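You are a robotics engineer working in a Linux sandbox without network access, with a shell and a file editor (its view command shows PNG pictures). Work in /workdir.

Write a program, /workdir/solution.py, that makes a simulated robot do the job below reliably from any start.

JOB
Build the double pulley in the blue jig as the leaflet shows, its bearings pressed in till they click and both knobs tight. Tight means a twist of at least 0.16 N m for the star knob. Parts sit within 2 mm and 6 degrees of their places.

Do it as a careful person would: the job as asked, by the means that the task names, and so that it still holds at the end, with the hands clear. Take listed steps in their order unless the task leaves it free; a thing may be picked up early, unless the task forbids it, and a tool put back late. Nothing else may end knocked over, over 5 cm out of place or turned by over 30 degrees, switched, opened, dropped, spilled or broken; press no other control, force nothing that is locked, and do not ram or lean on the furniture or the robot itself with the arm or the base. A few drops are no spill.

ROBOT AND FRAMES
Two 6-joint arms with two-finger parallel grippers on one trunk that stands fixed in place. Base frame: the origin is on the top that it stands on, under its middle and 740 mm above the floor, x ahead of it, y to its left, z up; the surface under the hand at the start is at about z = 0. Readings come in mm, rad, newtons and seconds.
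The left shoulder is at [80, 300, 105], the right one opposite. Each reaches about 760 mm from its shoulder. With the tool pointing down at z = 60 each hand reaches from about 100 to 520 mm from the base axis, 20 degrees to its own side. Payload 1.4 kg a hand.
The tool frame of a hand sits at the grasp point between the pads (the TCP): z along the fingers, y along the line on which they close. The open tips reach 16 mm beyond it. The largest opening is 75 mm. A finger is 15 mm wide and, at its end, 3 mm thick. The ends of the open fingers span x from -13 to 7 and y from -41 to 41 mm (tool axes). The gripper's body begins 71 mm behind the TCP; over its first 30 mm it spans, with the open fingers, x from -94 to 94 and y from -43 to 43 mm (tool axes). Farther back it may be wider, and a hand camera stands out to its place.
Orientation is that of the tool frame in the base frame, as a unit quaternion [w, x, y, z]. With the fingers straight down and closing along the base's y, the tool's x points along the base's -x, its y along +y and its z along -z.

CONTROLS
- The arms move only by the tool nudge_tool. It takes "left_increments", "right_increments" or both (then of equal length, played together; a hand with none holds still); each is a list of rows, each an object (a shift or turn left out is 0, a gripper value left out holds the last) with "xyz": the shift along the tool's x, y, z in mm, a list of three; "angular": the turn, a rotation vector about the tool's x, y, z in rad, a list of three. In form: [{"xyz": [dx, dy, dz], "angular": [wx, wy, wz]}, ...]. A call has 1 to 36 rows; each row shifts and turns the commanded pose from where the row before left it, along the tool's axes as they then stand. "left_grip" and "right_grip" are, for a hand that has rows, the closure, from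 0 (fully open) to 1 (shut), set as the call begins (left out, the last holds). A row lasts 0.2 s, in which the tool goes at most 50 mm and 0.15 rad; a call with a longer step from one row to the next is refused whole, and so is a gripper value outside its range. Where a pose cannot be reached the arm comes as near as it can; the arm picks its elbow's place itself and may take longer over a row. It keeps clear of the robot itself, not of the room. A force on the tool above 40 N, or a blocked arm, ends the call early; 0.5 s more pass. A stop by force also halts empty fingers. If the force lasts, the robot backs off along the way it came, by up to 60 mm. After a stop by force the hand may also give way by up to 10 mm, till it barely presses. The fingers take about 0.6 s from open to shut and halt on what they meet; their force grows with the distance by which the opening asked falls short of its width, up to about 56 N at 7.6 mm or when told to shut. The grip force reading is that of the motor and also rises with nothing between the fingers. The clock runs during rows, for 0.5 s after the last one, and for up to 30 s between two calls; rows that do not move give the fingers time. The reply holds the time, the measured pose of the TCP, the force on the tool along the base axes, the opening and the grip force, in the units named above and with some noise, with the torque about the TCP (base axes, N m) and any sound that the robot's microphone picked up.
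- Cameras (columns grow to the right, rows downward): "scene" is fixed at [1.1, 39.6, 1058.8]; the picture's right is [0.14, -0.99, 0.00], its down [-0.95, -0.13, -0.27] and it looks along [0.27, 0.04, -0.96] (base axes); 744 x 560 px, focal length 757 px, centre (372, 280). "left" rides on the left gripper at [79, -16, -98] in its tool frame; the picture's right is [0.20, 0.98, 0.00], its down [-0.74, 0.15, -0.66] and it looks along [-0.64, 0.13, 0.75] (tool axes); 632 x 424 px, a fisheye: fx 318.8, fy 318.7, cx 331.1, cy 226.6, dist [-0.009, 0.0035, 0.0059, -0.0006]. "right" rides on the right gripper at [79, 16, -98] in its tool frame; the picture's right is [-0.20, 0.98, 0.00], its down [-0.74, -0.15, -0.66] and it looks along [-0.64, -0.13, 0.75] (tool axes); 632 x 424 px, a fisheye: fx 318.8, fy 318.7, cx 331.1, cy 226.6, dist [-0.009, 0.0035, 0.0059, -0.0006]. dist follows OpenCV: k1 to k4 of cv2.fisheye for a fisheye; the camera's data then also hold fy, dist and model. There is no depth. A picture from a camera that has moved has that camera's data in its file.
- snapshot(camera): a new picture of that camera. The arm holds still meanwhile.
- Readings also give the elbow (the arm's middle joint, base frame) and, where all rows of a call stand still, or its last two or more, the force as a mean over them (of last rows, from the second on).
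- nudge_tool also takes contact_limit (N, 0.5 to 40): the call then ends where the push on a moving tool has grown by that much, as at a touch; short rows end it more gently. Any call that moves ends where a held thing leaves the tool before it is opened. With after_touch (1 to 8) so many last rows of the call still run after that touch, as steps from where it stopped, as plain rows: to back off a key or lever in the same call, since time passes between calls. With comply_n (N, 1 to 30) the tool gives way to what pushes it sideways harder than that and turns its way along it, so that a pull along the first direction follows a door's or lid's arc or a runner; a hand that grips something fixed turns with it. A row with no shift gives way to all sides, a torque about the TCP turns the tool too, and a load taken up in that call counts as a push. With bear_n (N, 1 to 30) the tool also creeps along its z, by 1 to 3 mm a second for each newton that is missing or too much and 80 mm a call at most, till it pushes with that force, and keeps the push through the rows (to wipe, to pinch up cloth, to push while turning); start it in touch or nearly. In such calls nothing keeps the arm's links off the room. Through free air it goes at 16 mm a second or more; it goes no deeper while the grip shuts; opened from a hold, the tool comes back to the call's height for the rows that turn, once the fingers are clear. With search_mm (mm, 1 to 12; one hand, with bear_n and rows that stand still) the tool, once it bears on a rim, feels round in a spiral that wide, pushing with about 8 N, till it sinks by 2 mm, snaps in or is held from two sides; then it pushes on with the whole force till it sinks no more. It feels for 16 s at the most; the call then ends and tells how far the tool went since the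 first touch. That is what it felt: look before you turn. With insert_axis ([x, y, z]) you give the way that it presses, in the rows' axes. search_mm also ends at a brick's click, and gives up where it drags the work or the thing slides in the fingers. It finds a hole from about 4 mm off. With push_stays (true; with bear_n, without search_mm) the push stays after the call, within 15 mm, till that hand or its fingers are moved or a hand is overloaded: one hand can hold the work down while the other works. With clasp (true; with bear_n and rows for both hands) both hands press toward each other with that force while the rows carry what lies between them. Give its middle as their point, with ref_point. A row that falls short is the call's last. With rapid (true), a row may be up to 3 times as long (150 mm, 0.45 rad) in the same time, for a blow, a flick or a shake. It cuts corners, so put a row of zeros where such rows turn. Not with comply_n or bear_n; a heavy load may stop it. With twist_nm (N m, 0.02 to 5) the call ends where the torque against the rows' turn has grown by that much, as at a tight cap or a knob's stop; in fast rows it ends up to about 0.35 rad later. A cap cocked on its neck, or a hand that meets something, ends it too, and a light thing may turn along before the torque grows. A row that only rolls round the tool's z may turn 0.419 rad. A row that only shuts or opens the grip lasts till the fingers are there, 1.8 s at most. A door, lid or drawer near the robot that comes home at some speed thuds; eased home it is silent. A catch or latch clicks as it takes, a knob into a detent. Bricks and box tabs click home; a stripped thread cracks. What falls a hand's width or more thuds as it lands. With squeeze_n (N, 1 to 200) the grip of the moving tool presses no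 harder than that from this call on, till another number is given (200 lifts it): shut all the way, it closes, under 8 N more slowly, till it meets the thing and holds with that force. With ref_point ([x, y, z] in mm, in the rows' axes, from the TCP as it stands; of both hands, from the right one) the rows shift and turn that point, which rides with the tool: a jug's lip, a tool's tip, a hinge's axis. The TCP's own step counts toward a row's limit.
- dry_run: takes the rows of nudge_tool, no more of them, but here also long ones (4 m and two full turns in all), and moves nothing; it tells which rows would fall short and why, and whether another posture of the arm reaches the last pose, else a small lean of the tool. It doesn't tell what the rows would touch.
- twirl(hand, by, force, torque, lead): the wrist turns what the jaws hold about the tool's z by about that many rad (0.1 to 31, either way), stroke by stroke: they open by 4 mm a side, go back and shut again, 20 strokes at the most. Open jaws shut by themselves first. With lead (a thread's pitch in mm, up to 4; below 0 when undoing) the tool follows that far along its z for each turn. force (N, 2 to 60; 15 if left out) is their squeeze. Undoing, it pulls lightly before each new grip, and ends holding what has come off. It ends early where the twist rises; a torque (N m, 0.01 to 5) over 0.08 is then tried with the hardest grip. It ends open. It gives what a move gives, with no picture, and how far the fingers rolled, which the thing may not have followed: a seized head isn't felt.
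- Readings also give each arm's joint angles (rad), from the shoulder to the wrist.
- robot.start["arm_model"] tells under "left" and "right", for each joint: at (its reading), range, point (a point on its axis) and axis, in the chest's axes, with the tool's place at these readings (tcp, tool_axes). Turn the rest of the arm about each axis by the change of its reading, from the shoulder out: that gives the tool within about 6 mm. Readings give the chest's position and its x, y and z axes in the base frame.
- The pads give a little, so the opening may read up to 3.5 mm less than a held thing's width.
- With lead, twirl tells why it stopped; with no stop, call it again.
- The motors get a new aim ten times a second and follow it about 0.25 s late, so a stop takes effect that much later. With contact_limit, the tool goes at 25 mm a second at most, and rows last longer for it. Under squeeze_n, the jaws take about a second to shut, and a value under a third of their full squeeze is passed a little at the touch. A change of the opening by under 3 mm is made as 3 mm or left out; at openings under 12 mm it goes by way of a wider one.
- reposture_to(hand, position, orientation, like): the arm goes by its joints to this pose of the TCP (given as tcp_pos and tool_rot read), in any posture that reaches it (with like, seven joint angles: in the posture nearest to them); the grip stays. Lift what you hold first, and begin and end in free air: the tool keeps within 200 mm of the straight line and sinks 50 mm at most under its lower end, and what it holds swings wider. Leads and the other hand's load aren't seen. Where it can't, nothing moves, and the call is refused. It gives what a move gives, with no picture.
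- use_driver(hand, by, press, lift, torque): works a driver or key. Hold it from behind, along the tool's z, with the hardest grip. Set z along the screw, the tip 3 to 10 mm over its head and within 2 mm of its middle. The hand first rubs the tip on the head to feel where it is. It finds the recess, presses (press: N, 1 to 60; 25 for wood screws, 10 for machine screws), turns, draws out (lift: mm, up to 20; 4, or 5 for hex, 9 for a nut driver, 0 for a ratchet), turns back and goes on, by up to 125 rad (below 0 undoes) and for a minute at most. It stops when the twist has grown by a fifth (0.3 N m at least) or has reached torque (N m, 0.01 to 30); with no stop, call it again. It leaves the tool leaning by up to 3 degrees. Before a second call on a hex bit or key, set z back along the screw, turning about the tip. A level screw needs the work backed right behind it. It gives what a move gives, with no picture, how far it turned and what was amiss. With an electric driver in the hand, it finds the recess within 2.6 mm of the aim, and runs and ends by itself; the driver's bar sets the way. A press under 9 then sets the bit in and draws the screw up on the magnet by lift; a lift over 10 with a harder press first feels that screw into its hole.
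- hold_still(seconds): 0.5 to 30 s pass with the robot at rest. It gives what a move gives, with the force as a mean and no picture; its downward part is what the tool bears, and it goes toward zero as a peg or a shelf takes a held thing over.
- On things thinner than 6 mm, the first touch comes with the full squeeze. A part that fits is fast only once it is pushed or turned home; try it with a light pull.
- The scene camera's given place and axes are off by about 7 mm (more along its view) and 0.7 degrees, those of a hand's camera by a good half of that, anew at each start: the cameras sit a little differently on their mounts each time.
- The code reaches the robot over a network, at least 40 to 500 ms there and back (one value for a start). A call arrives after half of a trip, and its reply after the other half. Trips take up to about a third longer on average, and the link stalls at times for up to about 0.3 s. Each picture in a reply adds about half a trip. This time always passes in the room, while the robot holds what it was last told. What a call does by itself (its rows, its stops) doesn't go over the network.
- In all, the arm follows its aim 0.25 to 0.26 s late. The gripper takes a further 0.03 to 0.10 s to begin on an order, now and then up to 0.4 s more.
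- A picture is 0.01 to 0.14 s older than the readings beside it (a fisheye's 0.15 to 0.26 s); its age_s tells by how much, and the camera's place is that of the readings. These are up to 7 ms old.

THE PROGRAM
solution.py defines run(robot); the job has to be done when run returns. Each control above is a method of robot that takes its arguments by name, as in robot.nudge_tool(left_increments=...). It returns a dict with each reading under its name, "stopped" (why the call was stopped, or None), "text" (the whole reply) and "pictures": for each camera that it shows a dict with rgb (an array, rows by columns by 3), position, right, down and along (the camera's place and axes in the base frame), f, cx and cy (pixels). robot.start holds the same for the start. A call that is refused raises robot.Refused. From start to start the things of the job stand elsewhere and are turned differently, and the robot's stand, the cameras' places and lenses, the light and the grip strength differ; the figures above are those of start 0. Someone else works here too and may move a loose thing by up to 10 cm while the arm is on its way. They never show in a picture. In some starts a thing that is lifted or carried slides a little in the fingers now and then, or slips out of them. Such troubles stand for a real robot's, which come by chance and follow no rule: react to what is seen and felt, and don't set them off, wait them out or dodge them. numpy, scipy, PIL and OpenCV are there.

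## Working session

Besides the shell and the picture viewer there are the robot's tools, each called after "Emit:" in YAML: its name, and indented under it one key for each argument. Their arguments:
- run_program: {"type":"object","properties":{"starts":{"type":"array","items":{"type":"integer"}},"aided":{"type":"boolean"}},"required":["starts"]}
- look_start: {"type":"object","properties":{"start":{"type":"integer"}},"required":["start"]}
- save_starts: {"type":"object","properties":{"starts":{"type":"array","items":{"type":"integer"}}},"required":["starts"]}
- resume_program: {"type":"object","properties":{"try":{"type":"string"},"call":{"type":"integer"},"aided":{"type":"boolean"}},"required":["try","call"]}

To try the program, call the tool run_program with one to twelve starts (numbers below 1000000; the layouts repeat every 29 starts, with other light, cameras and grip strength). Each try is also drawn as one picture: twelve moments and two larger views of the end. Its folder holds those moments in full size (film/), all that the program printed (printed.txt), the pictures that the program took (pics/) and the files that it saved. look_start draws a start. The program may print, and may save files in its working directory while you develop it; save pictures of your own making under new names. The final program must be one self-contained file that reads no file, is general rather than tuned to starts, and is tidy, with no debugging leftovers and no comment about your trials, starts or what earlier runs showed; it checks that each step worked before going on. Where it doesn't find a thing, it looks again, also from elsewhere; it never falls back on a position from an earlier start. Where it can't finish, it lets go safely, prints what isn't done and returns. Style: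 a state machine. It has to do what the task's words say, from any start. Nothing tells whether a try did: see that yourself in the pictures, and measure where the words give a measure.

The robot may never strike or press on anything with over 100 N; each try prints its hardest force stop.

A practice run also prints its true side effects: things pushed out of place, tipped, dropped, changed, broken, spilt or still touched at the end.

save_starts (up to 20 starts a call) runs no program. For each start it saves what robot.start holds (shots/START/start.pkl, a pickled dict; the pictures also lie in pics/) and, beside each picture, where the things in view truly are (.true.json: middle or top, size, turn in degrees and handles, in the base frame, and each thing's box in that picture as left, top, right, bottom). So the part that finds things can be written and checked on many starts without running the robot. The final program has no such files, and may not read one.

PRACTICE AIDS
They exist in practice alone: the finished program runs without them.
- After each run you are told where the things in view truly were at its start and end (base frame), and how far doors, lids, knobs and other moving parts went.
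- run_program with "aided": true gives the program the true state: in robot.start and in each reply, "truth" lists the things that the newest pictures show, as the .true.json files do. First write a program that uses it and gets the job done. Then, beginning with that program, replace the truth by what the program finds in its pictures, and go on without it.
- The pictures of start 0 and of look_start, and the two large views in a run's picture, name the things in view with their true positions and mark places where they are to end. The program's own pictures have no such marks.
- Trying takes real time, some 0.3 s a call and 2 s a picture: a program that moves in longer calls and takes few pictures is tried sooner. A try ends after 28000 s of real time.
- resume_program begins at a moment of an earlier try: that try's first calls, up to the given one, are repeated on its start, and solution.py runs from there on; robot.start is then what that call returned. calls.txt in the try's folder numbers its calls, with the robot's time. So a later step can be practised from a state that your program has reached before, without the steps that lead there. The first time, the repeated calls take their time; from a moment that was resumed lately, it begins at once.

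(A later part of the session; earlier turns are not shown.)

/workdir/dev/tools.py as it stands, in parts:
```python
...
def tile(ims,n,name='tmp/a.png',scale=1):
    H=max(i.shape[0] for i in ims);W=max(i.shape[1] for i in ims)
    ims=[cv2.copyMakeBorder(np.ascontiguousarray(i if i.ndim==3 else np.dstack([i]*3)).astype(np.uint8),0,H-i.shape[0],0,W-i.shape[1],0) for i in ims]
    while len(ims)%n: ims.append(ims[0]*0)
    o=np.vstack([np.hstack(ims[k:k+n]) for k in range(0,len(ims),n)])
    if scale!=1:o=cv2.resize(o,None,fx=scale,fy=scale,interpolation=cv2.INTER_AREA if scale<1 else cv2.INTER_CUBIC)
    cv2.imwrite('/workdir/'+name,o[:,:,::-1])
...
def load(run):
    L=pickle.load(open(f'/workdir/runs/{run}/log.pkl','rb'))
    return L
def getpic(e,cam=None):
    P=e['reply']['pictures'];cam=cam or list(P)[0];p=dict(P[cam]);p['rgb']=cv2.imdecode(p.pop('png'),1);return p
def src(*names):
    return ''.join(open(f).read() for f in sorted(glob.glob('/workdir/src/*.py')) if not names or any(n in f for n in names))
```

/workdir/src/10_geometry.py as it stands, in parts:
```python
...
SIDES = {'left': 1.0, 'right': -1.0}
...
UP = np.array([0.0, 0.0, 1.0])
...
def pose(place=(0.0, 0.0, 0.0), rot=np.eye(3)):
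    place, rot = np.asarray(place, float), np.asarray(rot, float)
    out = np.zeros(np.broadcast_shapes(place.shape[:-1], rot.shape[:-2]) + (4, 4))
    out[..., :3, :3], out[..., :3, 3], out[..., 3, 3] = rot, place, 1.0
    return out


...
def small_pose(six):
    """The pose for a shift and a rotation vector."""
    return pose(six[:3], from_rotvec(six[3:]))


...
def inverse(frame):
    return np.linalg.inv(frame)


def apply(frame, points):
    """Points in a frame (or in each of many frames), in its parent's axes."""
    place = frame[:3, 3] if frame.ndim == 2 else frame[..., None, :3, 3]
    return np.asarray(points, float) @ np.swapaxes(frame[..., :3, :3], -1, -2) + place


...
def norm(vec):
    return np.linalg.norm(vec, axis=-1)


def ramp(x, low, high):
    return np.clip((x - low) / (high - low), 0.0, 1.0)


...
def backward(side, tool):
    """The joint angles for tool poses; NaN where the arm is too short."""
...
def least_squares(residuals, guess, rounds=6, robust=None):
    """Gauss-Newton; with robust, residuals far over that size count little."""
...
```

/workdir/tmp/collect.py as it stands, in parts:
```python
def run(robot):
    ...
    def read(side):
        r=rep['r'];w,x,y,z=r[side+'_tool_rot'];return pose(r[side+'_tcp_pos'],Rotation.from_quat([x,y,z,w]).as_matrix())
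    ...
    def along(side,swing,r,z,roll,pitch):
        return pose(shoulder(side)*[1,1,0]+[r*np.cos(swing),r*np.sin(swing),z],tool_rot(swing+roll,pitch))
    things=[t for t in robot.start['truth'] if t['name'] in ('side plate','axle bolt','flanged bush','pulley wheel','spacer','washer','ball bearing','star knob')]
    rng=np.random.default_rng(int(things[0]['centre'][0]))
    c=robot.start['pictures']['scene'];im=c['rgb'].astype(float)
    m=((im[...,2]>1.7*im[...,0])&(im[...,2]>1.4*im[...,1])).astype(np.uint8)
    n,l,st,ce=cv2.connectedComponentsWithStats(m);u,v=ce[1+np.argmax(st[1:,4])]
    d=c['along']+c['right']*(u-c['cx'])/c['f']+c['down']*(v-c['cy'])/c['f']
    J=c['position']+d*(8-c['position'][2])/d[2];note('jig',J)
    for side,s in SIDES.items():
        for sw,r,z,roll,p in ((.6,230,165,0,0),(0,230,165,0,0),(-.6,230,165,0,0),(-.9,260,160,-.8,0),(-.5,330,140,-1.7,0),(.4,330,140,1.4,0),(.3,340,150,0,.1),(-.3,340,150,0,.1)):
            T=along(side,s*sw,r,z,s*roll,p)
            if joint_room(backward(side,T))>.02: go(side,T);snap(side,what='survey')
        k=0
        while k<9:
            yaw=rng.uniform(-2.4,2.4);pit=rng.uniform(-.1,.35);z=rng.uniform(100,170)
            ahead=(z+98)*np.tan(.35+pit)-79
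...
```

```bash
cd /workdir; ls -la --time-style=full-iso runs/005_*/ | grep -v "^total" | cut -c25-120 | head -60; cat runs/005_*/notes.txt | cut -c1-250
```

```text
t  4096 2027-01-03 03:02:55.453297987 +0000 .
t  4096 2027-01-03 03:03:04.217298357 +0000 ..
t  4096 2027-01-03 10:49:35.018478962 +0000 .link
t    31 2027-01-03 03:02:55.525297990 +0000 notes.txt
t  4096 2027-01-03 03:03:20.291707409 +0000 pics
t     0 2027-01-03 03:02:55.011666257 +0000 printed.txt
t 10372 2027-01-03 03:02:54.736972891 +0000 solution.py


t     4096 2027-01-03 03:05:54.193305526 +0000 .
t     4096 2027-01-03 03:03:04.217298357 +0000 ..
t     2371 1970-01-01 00:00:00.000000000 +0000 calls.txt
t     4096 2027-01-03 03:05:53.441305495 +0000 film
t  1268525 1970-01-01 00:00:00.000000000 +0000 film.png
t 21975421 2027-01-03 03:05:46.597305206 +0000 log.pkl
t       31 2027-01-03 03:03:03.613298331 +0000 notes.txt
t     4096 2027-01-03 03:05:46.501091016 +0000 pics
t        0 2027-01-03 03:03:03.266144551 +0000 printed.txt
t    10372 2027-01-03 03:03:02.961888844 +0000 solution.py


t     4096 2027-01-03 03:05:28.837304457 +0000 .
t     4096 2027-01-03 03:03:04.217298357 +0000 ..
t     2314 1970-01-01 00:00:00.000000000 +0000 calls.txt
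t     4096 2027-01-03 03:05:28.345304436 +0000 film
t  1348302 1970-01-01 00:00:00.000000000 +0000 film.png
t 20309018 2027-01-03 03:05:21.769304159 +0000 log.pkl
t       31 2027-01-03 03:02:55.345297983 +0000 notes.txt
t     4096 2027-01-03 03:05:21.599736055 +0000 pics
t        0 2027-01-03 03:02:54.863539051 +0000 printed.txt
t    10372 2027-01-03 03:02:54.581309549 +0000 solution.py


t  4096 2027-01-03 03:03:04.785298381 +0000 .
t  4096 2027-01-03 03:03:04.217298357 +0000 ..
t  4096 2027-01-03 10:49:44.506479362 +0000 .link
t    31 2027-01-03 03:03:04.849298384 +0000 notes.txt
t  4096 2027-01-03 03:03:28.879225881 +0000 pics
t     0 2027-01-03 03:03:04.501033274 +0000 printed.txt
t 10372 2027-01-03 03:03:04.221517225 +0000 solution.py


t     4096 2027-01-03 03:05:47.421305241 +0000 .
t     4096 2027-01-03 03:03:04.217298357 +0000 ..
t     2455 1970-01-01 00:00:00.000000000 +0000 calls.txt
t     4096 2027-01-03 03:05:46.665305209 +0000 film
t  1373439 1970-01-01 00:00:00.000000000 +0000 film.png
t 23991005 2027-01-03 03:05:39.445304904 +0000 log.pkl
t       31 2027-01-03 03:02:52.337297856 +0000 notes.txt
t     4096 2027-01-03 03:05:39.346408038 +0000 pics
t        0 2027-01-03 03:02:51.995089250 +0000 printed.txt
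t    10372 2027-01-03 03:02:51.715864690 +0000 solution.py


t     4096 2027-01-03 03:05:32.797304624 +0000 .
t     4096 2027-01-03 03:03:04.217298357 +0000 ..
t     2406 1970-01-01 00:00:00.000000000 +0000 calls.txt
t     4096 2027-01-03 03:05:32.085304594 +0000 film
t  1263407 1970-01-01 00:00:00.000000000 +0000 film.png
[0] jig [744.07 157.54   8.  ]
[0] jig [362.76  33.89   8.  ]
[0] jig [327.31  14.19   8.  ]
[0] jig [778.65 184.94   8.  ]
[0] jig [332.07  35.79   8.  ]
[0] jig [354.73  61.99   8.  ]
```

```bash
cd /workdir; cat >> dev/rec.py <<'E'
def watchdog(seconds):
    import threading,os,signal
    def late(*a): raise TimeoutError('watchdog')
    try: signal.signal(signal.SIGALRM,late);signal.alarm(int(seconds))
    except Exception: pass
    t=threading.Timer(seconds+60,lambda:os._exit(3));t.daemon=True;t.start()
E
cat > src/20_picture.py <<'E'
# ----------------------------------------------------------------------------
# Pictures: lens, colours, and fitting outlines to edges.
# ----------------------------------------------------------------------------

class Colours:
    """How much each of some white-balanced pixels looks like each material, from 0 to 1."""

    def __init__(self, rgb):
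        lifted = rgb + 0.06
        self.value = rgb.mean(-1) / 0.89
        self.red = np.log(lifted[..., 0] / lifted[..., 1])
        self.blue = np.log(lifted[..., 2] / lifted[..., 1])

    def __getitem__(self, names):
        return np.max([getattr(self, 'is_' + name)() for name in names.split()], 0)

    def is_any(self):
        return np.ones_like(self.value)

    def is_table(self):
        green = -(self.red + self.blue) / 2
        return (ramp(green, 0.07, 0.12) * ramp(-self.red, 0.02, 0.09) * ramp(-self.blue, -0.03, 0.03)
                * ramp(-green, -0.45, -0.35) * ramp(self.value, 0.25, 0.38))

    def is_jig(self):
        return ramp(self.blue, 0.12, 0.22) * ramp(self.blue - self.red, 0.3, 0.45)

    def is_paint(self):
        return ramp(self.red, 0.35, 0.55) * ramp(self.blue + 0.2 * self.red, -0.15, 0.0)

    def is_seal(self):
        return (ramp(self.red, 0.22, 0.4) * ramp(-self.blue - 0.25 * self.red, 0.0, 0.12)
                * ramp(self.blue + 1.3 * self.red, -0.1, 0.1))

    def is_brass(self):
        return ramp(-self.blue - 1.3 * np.maximum(self.red, 0.1), 0.12, 0.3) * ramp(self.red, -0.08, 0.04)

    def is_wood(self):
        return ramp(self.red, 0.06, 0.14) * ramp(-self.blue, 0.1, 0.2) * ramp(-self.red, -0.6, -0.5)

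    def is_grey(self):
        green = -(self.red + self.blue) / 2
        return (ramp(-green, -0.11, -0.05) * ramp(-self.red, -0.2, -0.12) * ramp(self.blue, -0.2, -0.12)
                * ramp(self.red - self.blue, -0.42, -0.3))

    def is_black(self):
        return np.maximum(self.is_grey() * ramp(-self.value, -0.85, -0.65),
                          ramp(-self.value, -0.3, -0.2) * ramp(self.blue, -0.4, -0.25) * ramp(-self.red, -0.4, -0.25))

    def is_white(self):
        return self.is_grey() * ramp(self.value, 0.75, 1.0)

    def is_steel(self):
        return self.is_grey() * ramp(self.value, 0.3, 0.42)


class Picture:
    """A camera's picture, white-balanced on the green table, with the camera's pose."""

    def __init__(self, data):
        self.focal = np.array([data['f'], data.get('fy', data['f'])])
        self.centre = np.array([data['cx'], data['cy']])
        self.dist = data.get('dist') if data.get('model') == 'fisheye' else None
        axes = np.array([data['right'], data['down'], data['along']], float).T
        self.pose = pose(data['position'], Rotation.from_matrix(axes).as_matrix())
        self.raw = np.asarray(data['rgb'], np.uint8)
        sparse = self.raw[::3, ::3].astype(np.float32)
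        green = (sparse[..., 1] > 1.1 * sparse[..., 0]) & (sparse[..., 1] > 1.03 * sparse[..., 2]) & (sparse[..., 1] > 45)
        table = np.median(sparse[green], 0) if green.sum() > 200 else np.array([96, 120, 103])
        self.gain = (np.array([0.8, 1.0, 0.86]) / table).astype(np.float32)
        self.hidden = np.zeros(self.raw.shape[:2], np.uint8)
        self.joints = None

    def bend(self, angle):
        square = angle * angle
        k = self.dist
        return 1 + square * (k[0] + square * (k[1] + square * (k[2] + square * k[3])))

    def project(self, points, camera=None):
        """The pixels of points in the base frame."""
        camera = self.pose if camera is None else camera
        local = (np.asarray(points, float) - camera[:3, 3]) @ camera[:3, :3]
        return self.project_local(local)

    def project_local(self, local):
        if self.dist is None:
            return local[..., :2] / np.maximum(local[..., 2:], 1e-3) * self.focal + self.centre
        radius = norm(local[..., :2]) + 1e-9
        angle = np.arctan2(radius, local[..., 2])
        return local[..., :2] * (angle * self.bend(np.minimum(angle, 1.4)) / radius)[..., None] * self.focal + self.centre

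    def rays(self, pixels):
        """The directions in which pixels look, in the camera's axes."""
        flat = (np.asarray(pixels, float) - self.centre) / self.focal
        radius = norm(flat) + 1e-9
        angle = np.arctan(radius)
        if self.dist is not None:
            for _ in range(5):
                angle = radius / self.bend(angle)
        return np.concatenate([flat * (np.sin(angle) / radius)[..., None], np.cos(angle)[..., None]], -1)

    def on_level(self, pixels, height):
        """Where pixels' rays meet the level of this height."""
        rays = self.rays(pixels) @ self.pose[:3, :3].T
        return self.pose[:3, 3] + rays * (height - self.pose[2, 3]) / np.minimum(rays[..., 2:], -1e-3)

    def sample(self, image, pixels):
        grid = np.asarray(pixels, np.float32)
        count = grid[..., 0].size
        padded = np.zeros((-(-count // 512) * 512 + 512, 2), np.float32)
        padded[:count] = grid.reshape(-1, 2)
        values = cv2.remap(image, padded.reshape(-1, 512, 2), None, cv2.INTER_LINEAR, borderValue=0)
        return values.reshape((len(padded),) + image.shape[2:])[:count].reshape(grid.shape[:-1] + image.shape[2:])

    def rgb(self, blur=0.0):
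        image = self.raw.astype(np.float32) * self.gain
        return cv2.GaussianBlur(image, (0, 0), blur) if blur else image

    def open_view(self):
        """1 where the picture shows the room, 0 at its border, the lens's rim and the fingers."""
        view = 1.0 - self.hidden.astype(np.float32)
        view[[0, 1, -2, -1]] = view[:, [0, 1, -2, -1]] = 0
        if self.dist is not None:
            rows, columns = np.indices(view.shape)
            view[np.hypot(columns - self.centre[0], rows - self.centre[1]) > 338] = 0
        return view


class Outline:
    """Points on a thing's edges, each with its outward direction and the materials at both sides."""

    def __init__(self):
        self.points, self.along, self.outward = np.zeros((3, 0, 3))
        self.sides = np.zeros(0, object)

    def add(self, points, along, outward, inside, outside, keep=slice(None)):
        points = np.asarray(points, float)
        self.points = np.vstack([self.points, points[keep]])
        self.along = np.vstack([self.along, np.broadcast_to(along, points.shape)[keep]])
        self.outward = np.vstack([self.outward, np.broadcast_to(outward, points.shape)[keep]])
        self.sides = np.concatenate([self.sides, [inside + '|' + outside] * len(points[keep])])
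        return self

    def circle(self, radius, height, material, beside, hole=False, keep=None, count=48, centre=(0, 0)):
        """The rim of a disc or of a hole; keep chooses among its outward directions."""
        out = ring(1.0, 0.0, count)
        chosen = slice(None) if keep is None else keep(out)
        return self.add(radius * out + [*centre, height], np.cross(UP, out), -out if hole else out,
                        material, beside, chosen)

    def line(self, start, end, outward, material, beside, count):
        along = np.subtract(end, start) / norm(np.subtract(end, start))
        return self.add(np.linspace(start, end, count), along, outward, material, beside)


def ring(radius, height, count=24):
    angles = (np.arange(count) + 0.5) * 2 * np.pi / count
    return np.stack([radius * np.cos(angles), radius * np.sin(angles), np.full(count, float(height))], 1)


def find_edges(picture, image, view, outline, local, reach, gap):
    """For an outline at a pose in the camera's frame: the nearest fitting edges, their normals, and which were found."""
    pixels = picture.project_local(apply(local, outline.points))
    along = picture.project_local(apply(local, outline.points + 0.1 * outline.along)) - pixels
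    outward = picture.project_local(apply(local, outline.points + 0.1 * outline.outward)) - pixels
    along /= norm(along)[:, None] + 1e-12
    normals = along[:, ::-1] * [1, -1]
    normals *= np.where((normals * outward).sum(1) < 0, -1, 1)[:, None]
    pad = int(2 * gap)
    steps = np.arange(-int(2 * reach) - pad - 1, int(2 * reach) + pad + 2) / 2
    line = pixels[:, None] + normals[:, None] * steps[None, :, None]
    profile = np.mean([picture.sample(image, line + k * along[:, None]) for k in (-1.5, -0.5, 0.5, 1.5)], 0)
    shown = picture.sample(view, line) > 0.99
    colours = Colours(profile)
    contrast = np.zeros(profile.shape[:2])
    for sides in set(outline.sides):
        inside, outside = sides.split('|')
        rows = outline.sides == sides
        before, after = colours[inside][rows], colours[outside][rows]
        fit = np.roll(before, pad, 1) * np.roll(after, -pad, 1)
        if outside == 'any':
            fit = np.roll(before, pad, 1) * (1 - 0.9 * np.roll(before, -pad, 1))
        contrast[rows] = fit
    contrast *= np.roll(shown, pad, 1) & np.roll(shown, -pad, 1)
    contrast[:, :pad + 1] = contrast[:, -pad - 1:] = 0
    step = np.roll(profile, -pad, 1) - np.roll(profile, pad, 1)
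    slope = np.roll(profile, -1, 1) - np.roll(profile, 1, 1)
    strength = np.maximum((slope * step).sum(-1) / (norm(step) + 1e-6), 0)
    score = contrast * strength * np.exp(-0.5 * (steps / (1.2 * reach)) ** 2)
    best = np.clip(score.argmax(1), 3, len(steps) - 4)
    rows = np.arange(len(best))
    found = (contrast[rows, best] > 0.2) & (strength[rows, best] > 0.012)
    near = strength[rows[:, None], best[:, None] + np.arange(-3, 4)] ** 3 + 1e-15
    offsets = steps[best] + 0.5 * (near @ np.arange(-3, 4)) / near.sum(1)
    return pixels + normals * offsets[:, None], normals, found, shown[:, len(steps) // 2]


class Fit:
    """An outline fitted to a picture. place(x) is its pose in the camera's frame; x stays near 0 by spread."""

    def __init__(self, picture, outline, place, spread, reaches, gap=2.0):
        image, view = picture.rgb(), picture.open_view()
        spread = np.asarray(spread, float)
        self.x = np.zeros(len(spread))
        for reach in reaches:
            edges, normals, found, shown = find_edges(picture, image, view, outline, place(self.x), reach, gap)
            noise = max(0.4, reach / 6)

            def residuals(x):
                pixels = picture.project_local(apply(place(x), outline.points[found]))
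                misses = ((pixels - edges[found]) * normals[found]).sum(1)
                return np.concatenate([misses / noise, 2 * x / spread])

            robust = np.concatenate([np.full(found.sum(), 1.2), np.full(len(spread), 6.0)])
            self.x = least_squares(residuals, self.x, 4, robust)
        self.local = place(self.x)
        self.pose = picture.pose @ self.local
        self.misses = ((picture.project_local(apply(self.local, outline.points)) - edges) * normals).sum(1)
        self.good = found & (np.abs(self.misses) < 1.0)
        self.share = self.good.sum() / max(shown.sum(), 0.5 * len(shown))
        self.edges, self.outline = edges, outline


E
cat > src/30_things.py <<'E'
# ----------------------------------------------------------------------------
# The jig.
# ----------------------------------------------------------------------------

JIG_HALF = np.array([42.0, 101.0])
JIG_TOP = 8.0
JIG_CORNERS = np.array([[x * JIG_HALF[0], y * JIG_HALF[1], JIG_TOP] for x, y in ((1, 1), (-1, 1), (-1, -1), (1, -1))])


def jig_outline(eye):
    """The jig's silhouette as seen from a point in its frame, side after side."""
    outline = Outline()
    for start, end in zip(JIG_CORNERS, np.roll(JIG_CORNERS, -1, 0)):
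        along = (end - start) / norm(end - start)
        outward = np.cross(along, UP)
        drop = JIG_TOP * UP * ((eye - start) @ outward > 0)
        outline.line(start + 4 * along - drop, end - 4 * along - drop, outward, 'jig', 'table', 24)
    return outline


def fit_jig(picture, jig, shift, turn, reaches):
    """The jig in a picture, if it may be so far off its pose; turns are about the picture's nearest point."""
    for stage in (reaches[:-2], reaches[-2:]):
        outline = jig_outline(apply(inverse(jig), picture.pose[:3, 3]))
        start = inverse(picture.pose) @ jig
        fit = Fit(picture, outline, lambda x: start @ small_pose(x), [shift] * 3 + [turn] * 3, stage, 2.5)
        jig = fit.pose
    fit.sides = fit.good.reshape(4, 24).sum(1)
    return fit


E
cat > dev/off.py <<'E'
exec(open('/workdir/dev/tools.py').read())
exec(src())
def note(*a): pass
def tag(**k): pass
def readpose(r,side):
    w,x,y,z=r[side+'_tool_rot'];return pose(r[side+'_tcp_pos'],Rotation.from_quat([x,y,z,w]).as_matrix())
def views(run):
    L=load(run);st=L[0]['reply'];out=[];last=st;prev=st
    mount={s:inverse(readpose(st,s))@Picture(getpic(L[0],s)).pose for s in SIDES}
    for e in L[1:]:
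        if e['name']!='snapshot': last=e['reply'];continue
        s=e['kw']['camera']
        if s=='scene': continue
        p=Picture(getpic(e));p.side=s;p.tags=e['tags'];p.n=e['n'];p.rep=last;p.read=p.pose.copy();p.mount=mount[s];p.truth=e['reply'].get('truth')
        p.joints=backward(s,p.pose@inverse(mount[s]));out.append(p)
    return out,st
def drawfit(p,f,s=1,box=None):
    o=cv2.resize(np.clip(p.rgb()*150,0,255).astype(np.uint8),None,fx=s,fy=s,interpolation=cv2.INTER_CUBIC)
    px=p.project_local(apply(f.local,f.outline.points))
    for u,g in zip(px,f.good): cv2.circle(o,tuple(int(a) for a in ((u+.5)*s-.5)*16),16,(255,255,0) if g else (255,0,255),-1,cv2.LINE_AA,4)
    if box:
        c=px.mean(0);h=int(max(np.ptp(px,axis=0))/2+box)*s;c=(c*s).astype(int);o=cv2.copyMakeBorder(o,h,h,h,h,0)
        c=np.clip(c,0,[o.shape[1]-2*h,o.shape[0]-2*h]);o=o[c[1]:c[1]+2*h,c[0]:c[0]+2*h]
    return o
E
cat > tmp/v.py <<'E'
exec(open('dev/off.py').read())
V,st=views('005_start10');ims=[]
col=dict(table=(0,120,0),jig=(0,0,255),paint=(255,0,0),seal=(255,128,0),brass=(255,255,0),wood=(150,100,60),black=(60,0,90),steel=(0,200,200),white=(255,255,255))
W,_=views('005_start4')
for p in (V[1],V[3],V[32],W[2],W[33],W[40]):
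    c=Colours(p.rgb(.8));o=np.zeros(p.raw.shape)
    for n,k in col.items(): m=c[n][...,None];o=o*(1-m)+m*np.array(k)
    ims+=[p.raw,o]
tile(ims,4,scale=.8)
E
python3 tmp/v.py
```

```text
(no output)
```

View /workdir/tmp/a.png

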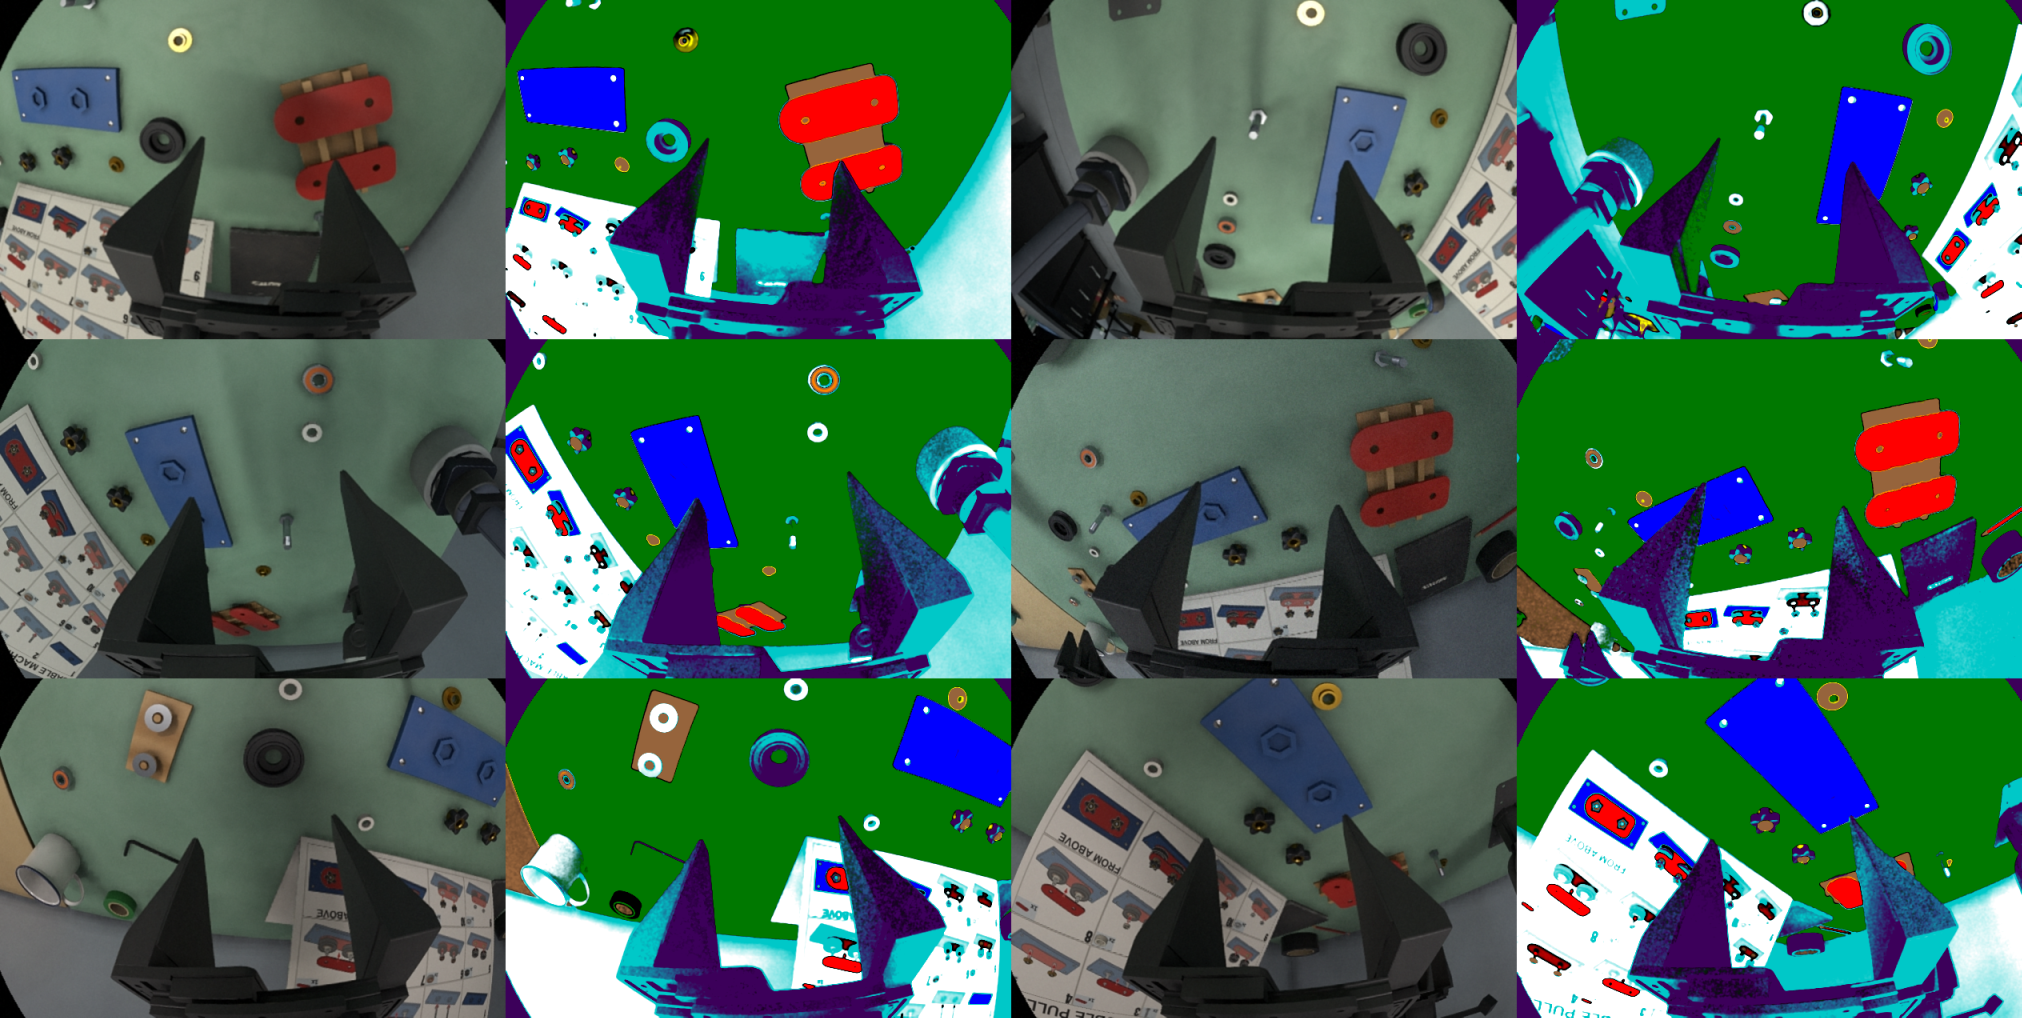

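```bash
cd /workdir; ls -la . src dev tmp runs | head -120; wc -l src/*.py dev/*.py
```

```text
.:
total 48
drwxr-xr-x  9 agent agent  4096 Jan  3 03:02 .
drwxr-xr-x 22 root  root   4096 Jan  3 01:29 ..
drwxr-xr-x  2 agent agent  4096 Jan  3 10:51 dev
drwxr-xr-x  2 agent agent  4096 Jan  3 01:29 pics
drwxr-xr-x 12 agent agent  4096 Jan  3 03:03 runs
drwxr-xr-x 42 agent agent  4096 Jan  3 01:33 shots
-rw-r--r--  1 agent agent 10372 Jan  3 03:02 solution.py
drwxr-xr-x  2 agent agent  4096 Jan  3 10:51 src
drwxr-xr-x  3 agent agent  4096 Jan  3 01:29 start0
drwxr-xr-x  2 agent agent  4096 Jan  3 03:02 tmp

dev:
total 32
drwxr-xr-x 2 agent agent 4096 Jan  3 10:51 .
drwxr-xr-x 9 agent agent 4096 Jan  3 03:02 ..
-rw-r--r-- 1 agent agent 2916 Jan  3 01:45 ba.py
-rw-r--r-- 1 agent agent 1934 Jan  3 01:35 base0.py
-rw-r--r-- 1 agent agent 1290 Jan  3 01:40 kin0.py
-rw-r--r-- 1 agent agent 1306 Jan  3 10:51 off.py
-rw-r--r-- 1 agent agent 1815 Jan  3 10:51 rec.py
-rw-r--r-- 1 agent agent 1732 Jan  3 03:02 tools.py

runs:
total 48
drwxr-xr-x 12 agent agent 4096 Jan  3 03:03 .
drwxr-xr-x  9 agent agent 4096 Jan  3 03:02 ..
drwxr-xr-x  4 agent agent 4096 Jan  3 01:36 003_start0
drwxr-xr-x  4 agent agent 4096 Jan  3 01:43 004_start0
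drwxr-xr-x  4 agent agent 4096 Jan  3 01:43 004_start3
drwxr-xr-x  4 agent agent 4096 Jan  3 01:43 004_start8
drwxr-xr-x  4 agent agent 4096 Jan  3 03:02 005_start0
drwxr-xr-x  4 agent agent 4096 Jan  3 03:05 005_start10
drwxr-xr-x  4 agent agent 4096 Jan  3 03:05 005_start13
drwxr-xr-x  4 agent agent 4096 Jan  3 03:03 005_start18
drwxr-xr-x  4 agent agent 4096 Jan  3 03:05 005_start20
drwxr-xr-x  4 agent agent 4096 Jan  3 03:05 005_start4

src:
total 32
drwxr-xr-x 2 agent agent  4096 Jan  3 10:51 .
drwxr-xr-x 9 agent agent  4096 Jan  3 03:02 ..
-rw-r--r-- 1 agent agent  5638 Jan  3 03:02 10_geometry.py
-rw-r--r-- 1 agent agent 10952 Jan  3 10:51 20_picture.py
-rw-r--r-- 1 agent agent  1324 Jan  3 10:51 30_things.py

tmp:
total 165632
drwxr-xr-x 2 agent agent     4096 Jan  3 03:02 .
drwxr-xr-x 9 agent agent     4096 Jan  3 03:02 ..
-rw-r--r-- 1 agent agent  2101990 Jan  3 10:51 a.png
-rw-r--r-- 1 agent agent  3468265 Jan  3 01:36 b.png
-rw-r--r-- 1 agent agent      842 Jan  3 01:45 ba1.py
-rw-r--r-- 1 agent agent     2432 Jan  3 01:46 ba2.py
-rw-r--r-- 1 agent agent 42171044 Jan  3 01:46 ba_004_start0.pkl
-rw-r--r-- 1 agent agent 53524867 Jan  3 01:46 ba_004_start3.pkl
-rw-r--r-- 1 agent agent 49471326 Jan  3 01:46 ba_004_start8.pkl
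-rw-r--r-- 1 agent agent      987 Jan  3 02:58 c1.py
-rw-r--r-- 1 agent agent     3197 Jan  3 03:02 collect.py
-rw-r--r-- 1 agent agent      406 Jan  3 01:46 e1.py
-rw-r--r-- 1 agent agent     1198 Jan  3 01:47 e2.py
-rw-r--r-- 1 agent agent     2674 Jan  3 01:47 e3.py
-rw-r--r-- 1 agent agent     1114 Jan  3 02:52 f1.py
-rw-r--r-- 1 agent agent     1348 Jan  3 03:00 ft.py
-rw-r--r-- 1 agent agent     1555 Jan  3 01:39 k.py
-rw-r--r-- 1 agent agent     1871 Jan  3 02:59 lf.py
-rw-r--r-- 1 agent agent      524 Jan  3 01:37 m.py
-rw-r--r-- 1 agent agent   120987 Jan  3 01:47 poses.pkl
-rw-r--r-- 1 agent agent  3665531 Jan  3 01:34 sc0.png
-rw-r--r-- 1 agent agent  3850350 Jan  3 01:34 sc1.png
-rw-r--r-- 1 agent agent  3736336 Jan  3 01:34 sc2.png
-rw-r--r-- 1 agent agent  3777078 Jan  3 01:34 sc3.png
-rw-r--r-- 1 agent agent  3626114 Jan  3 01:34 sc4.png
-rw-r--r-- 1 agent agent      885 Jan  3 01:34 t.py
-rw-r--r-- 1 agent agent     1243 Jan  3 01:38 top.py
-rw-r--r-- 1 agent agent      455 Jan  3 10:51 v.py
  158 src/10_geometry.py
  223 src/20_picture.py
   31 src/30_things.py
   49 dev/ba.py
   41 dev/base0.py
   27 dev/kin0.py
   24 dev/off.py
   38 dev/rec.py
   31 dev/tools.py
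  622 total
```

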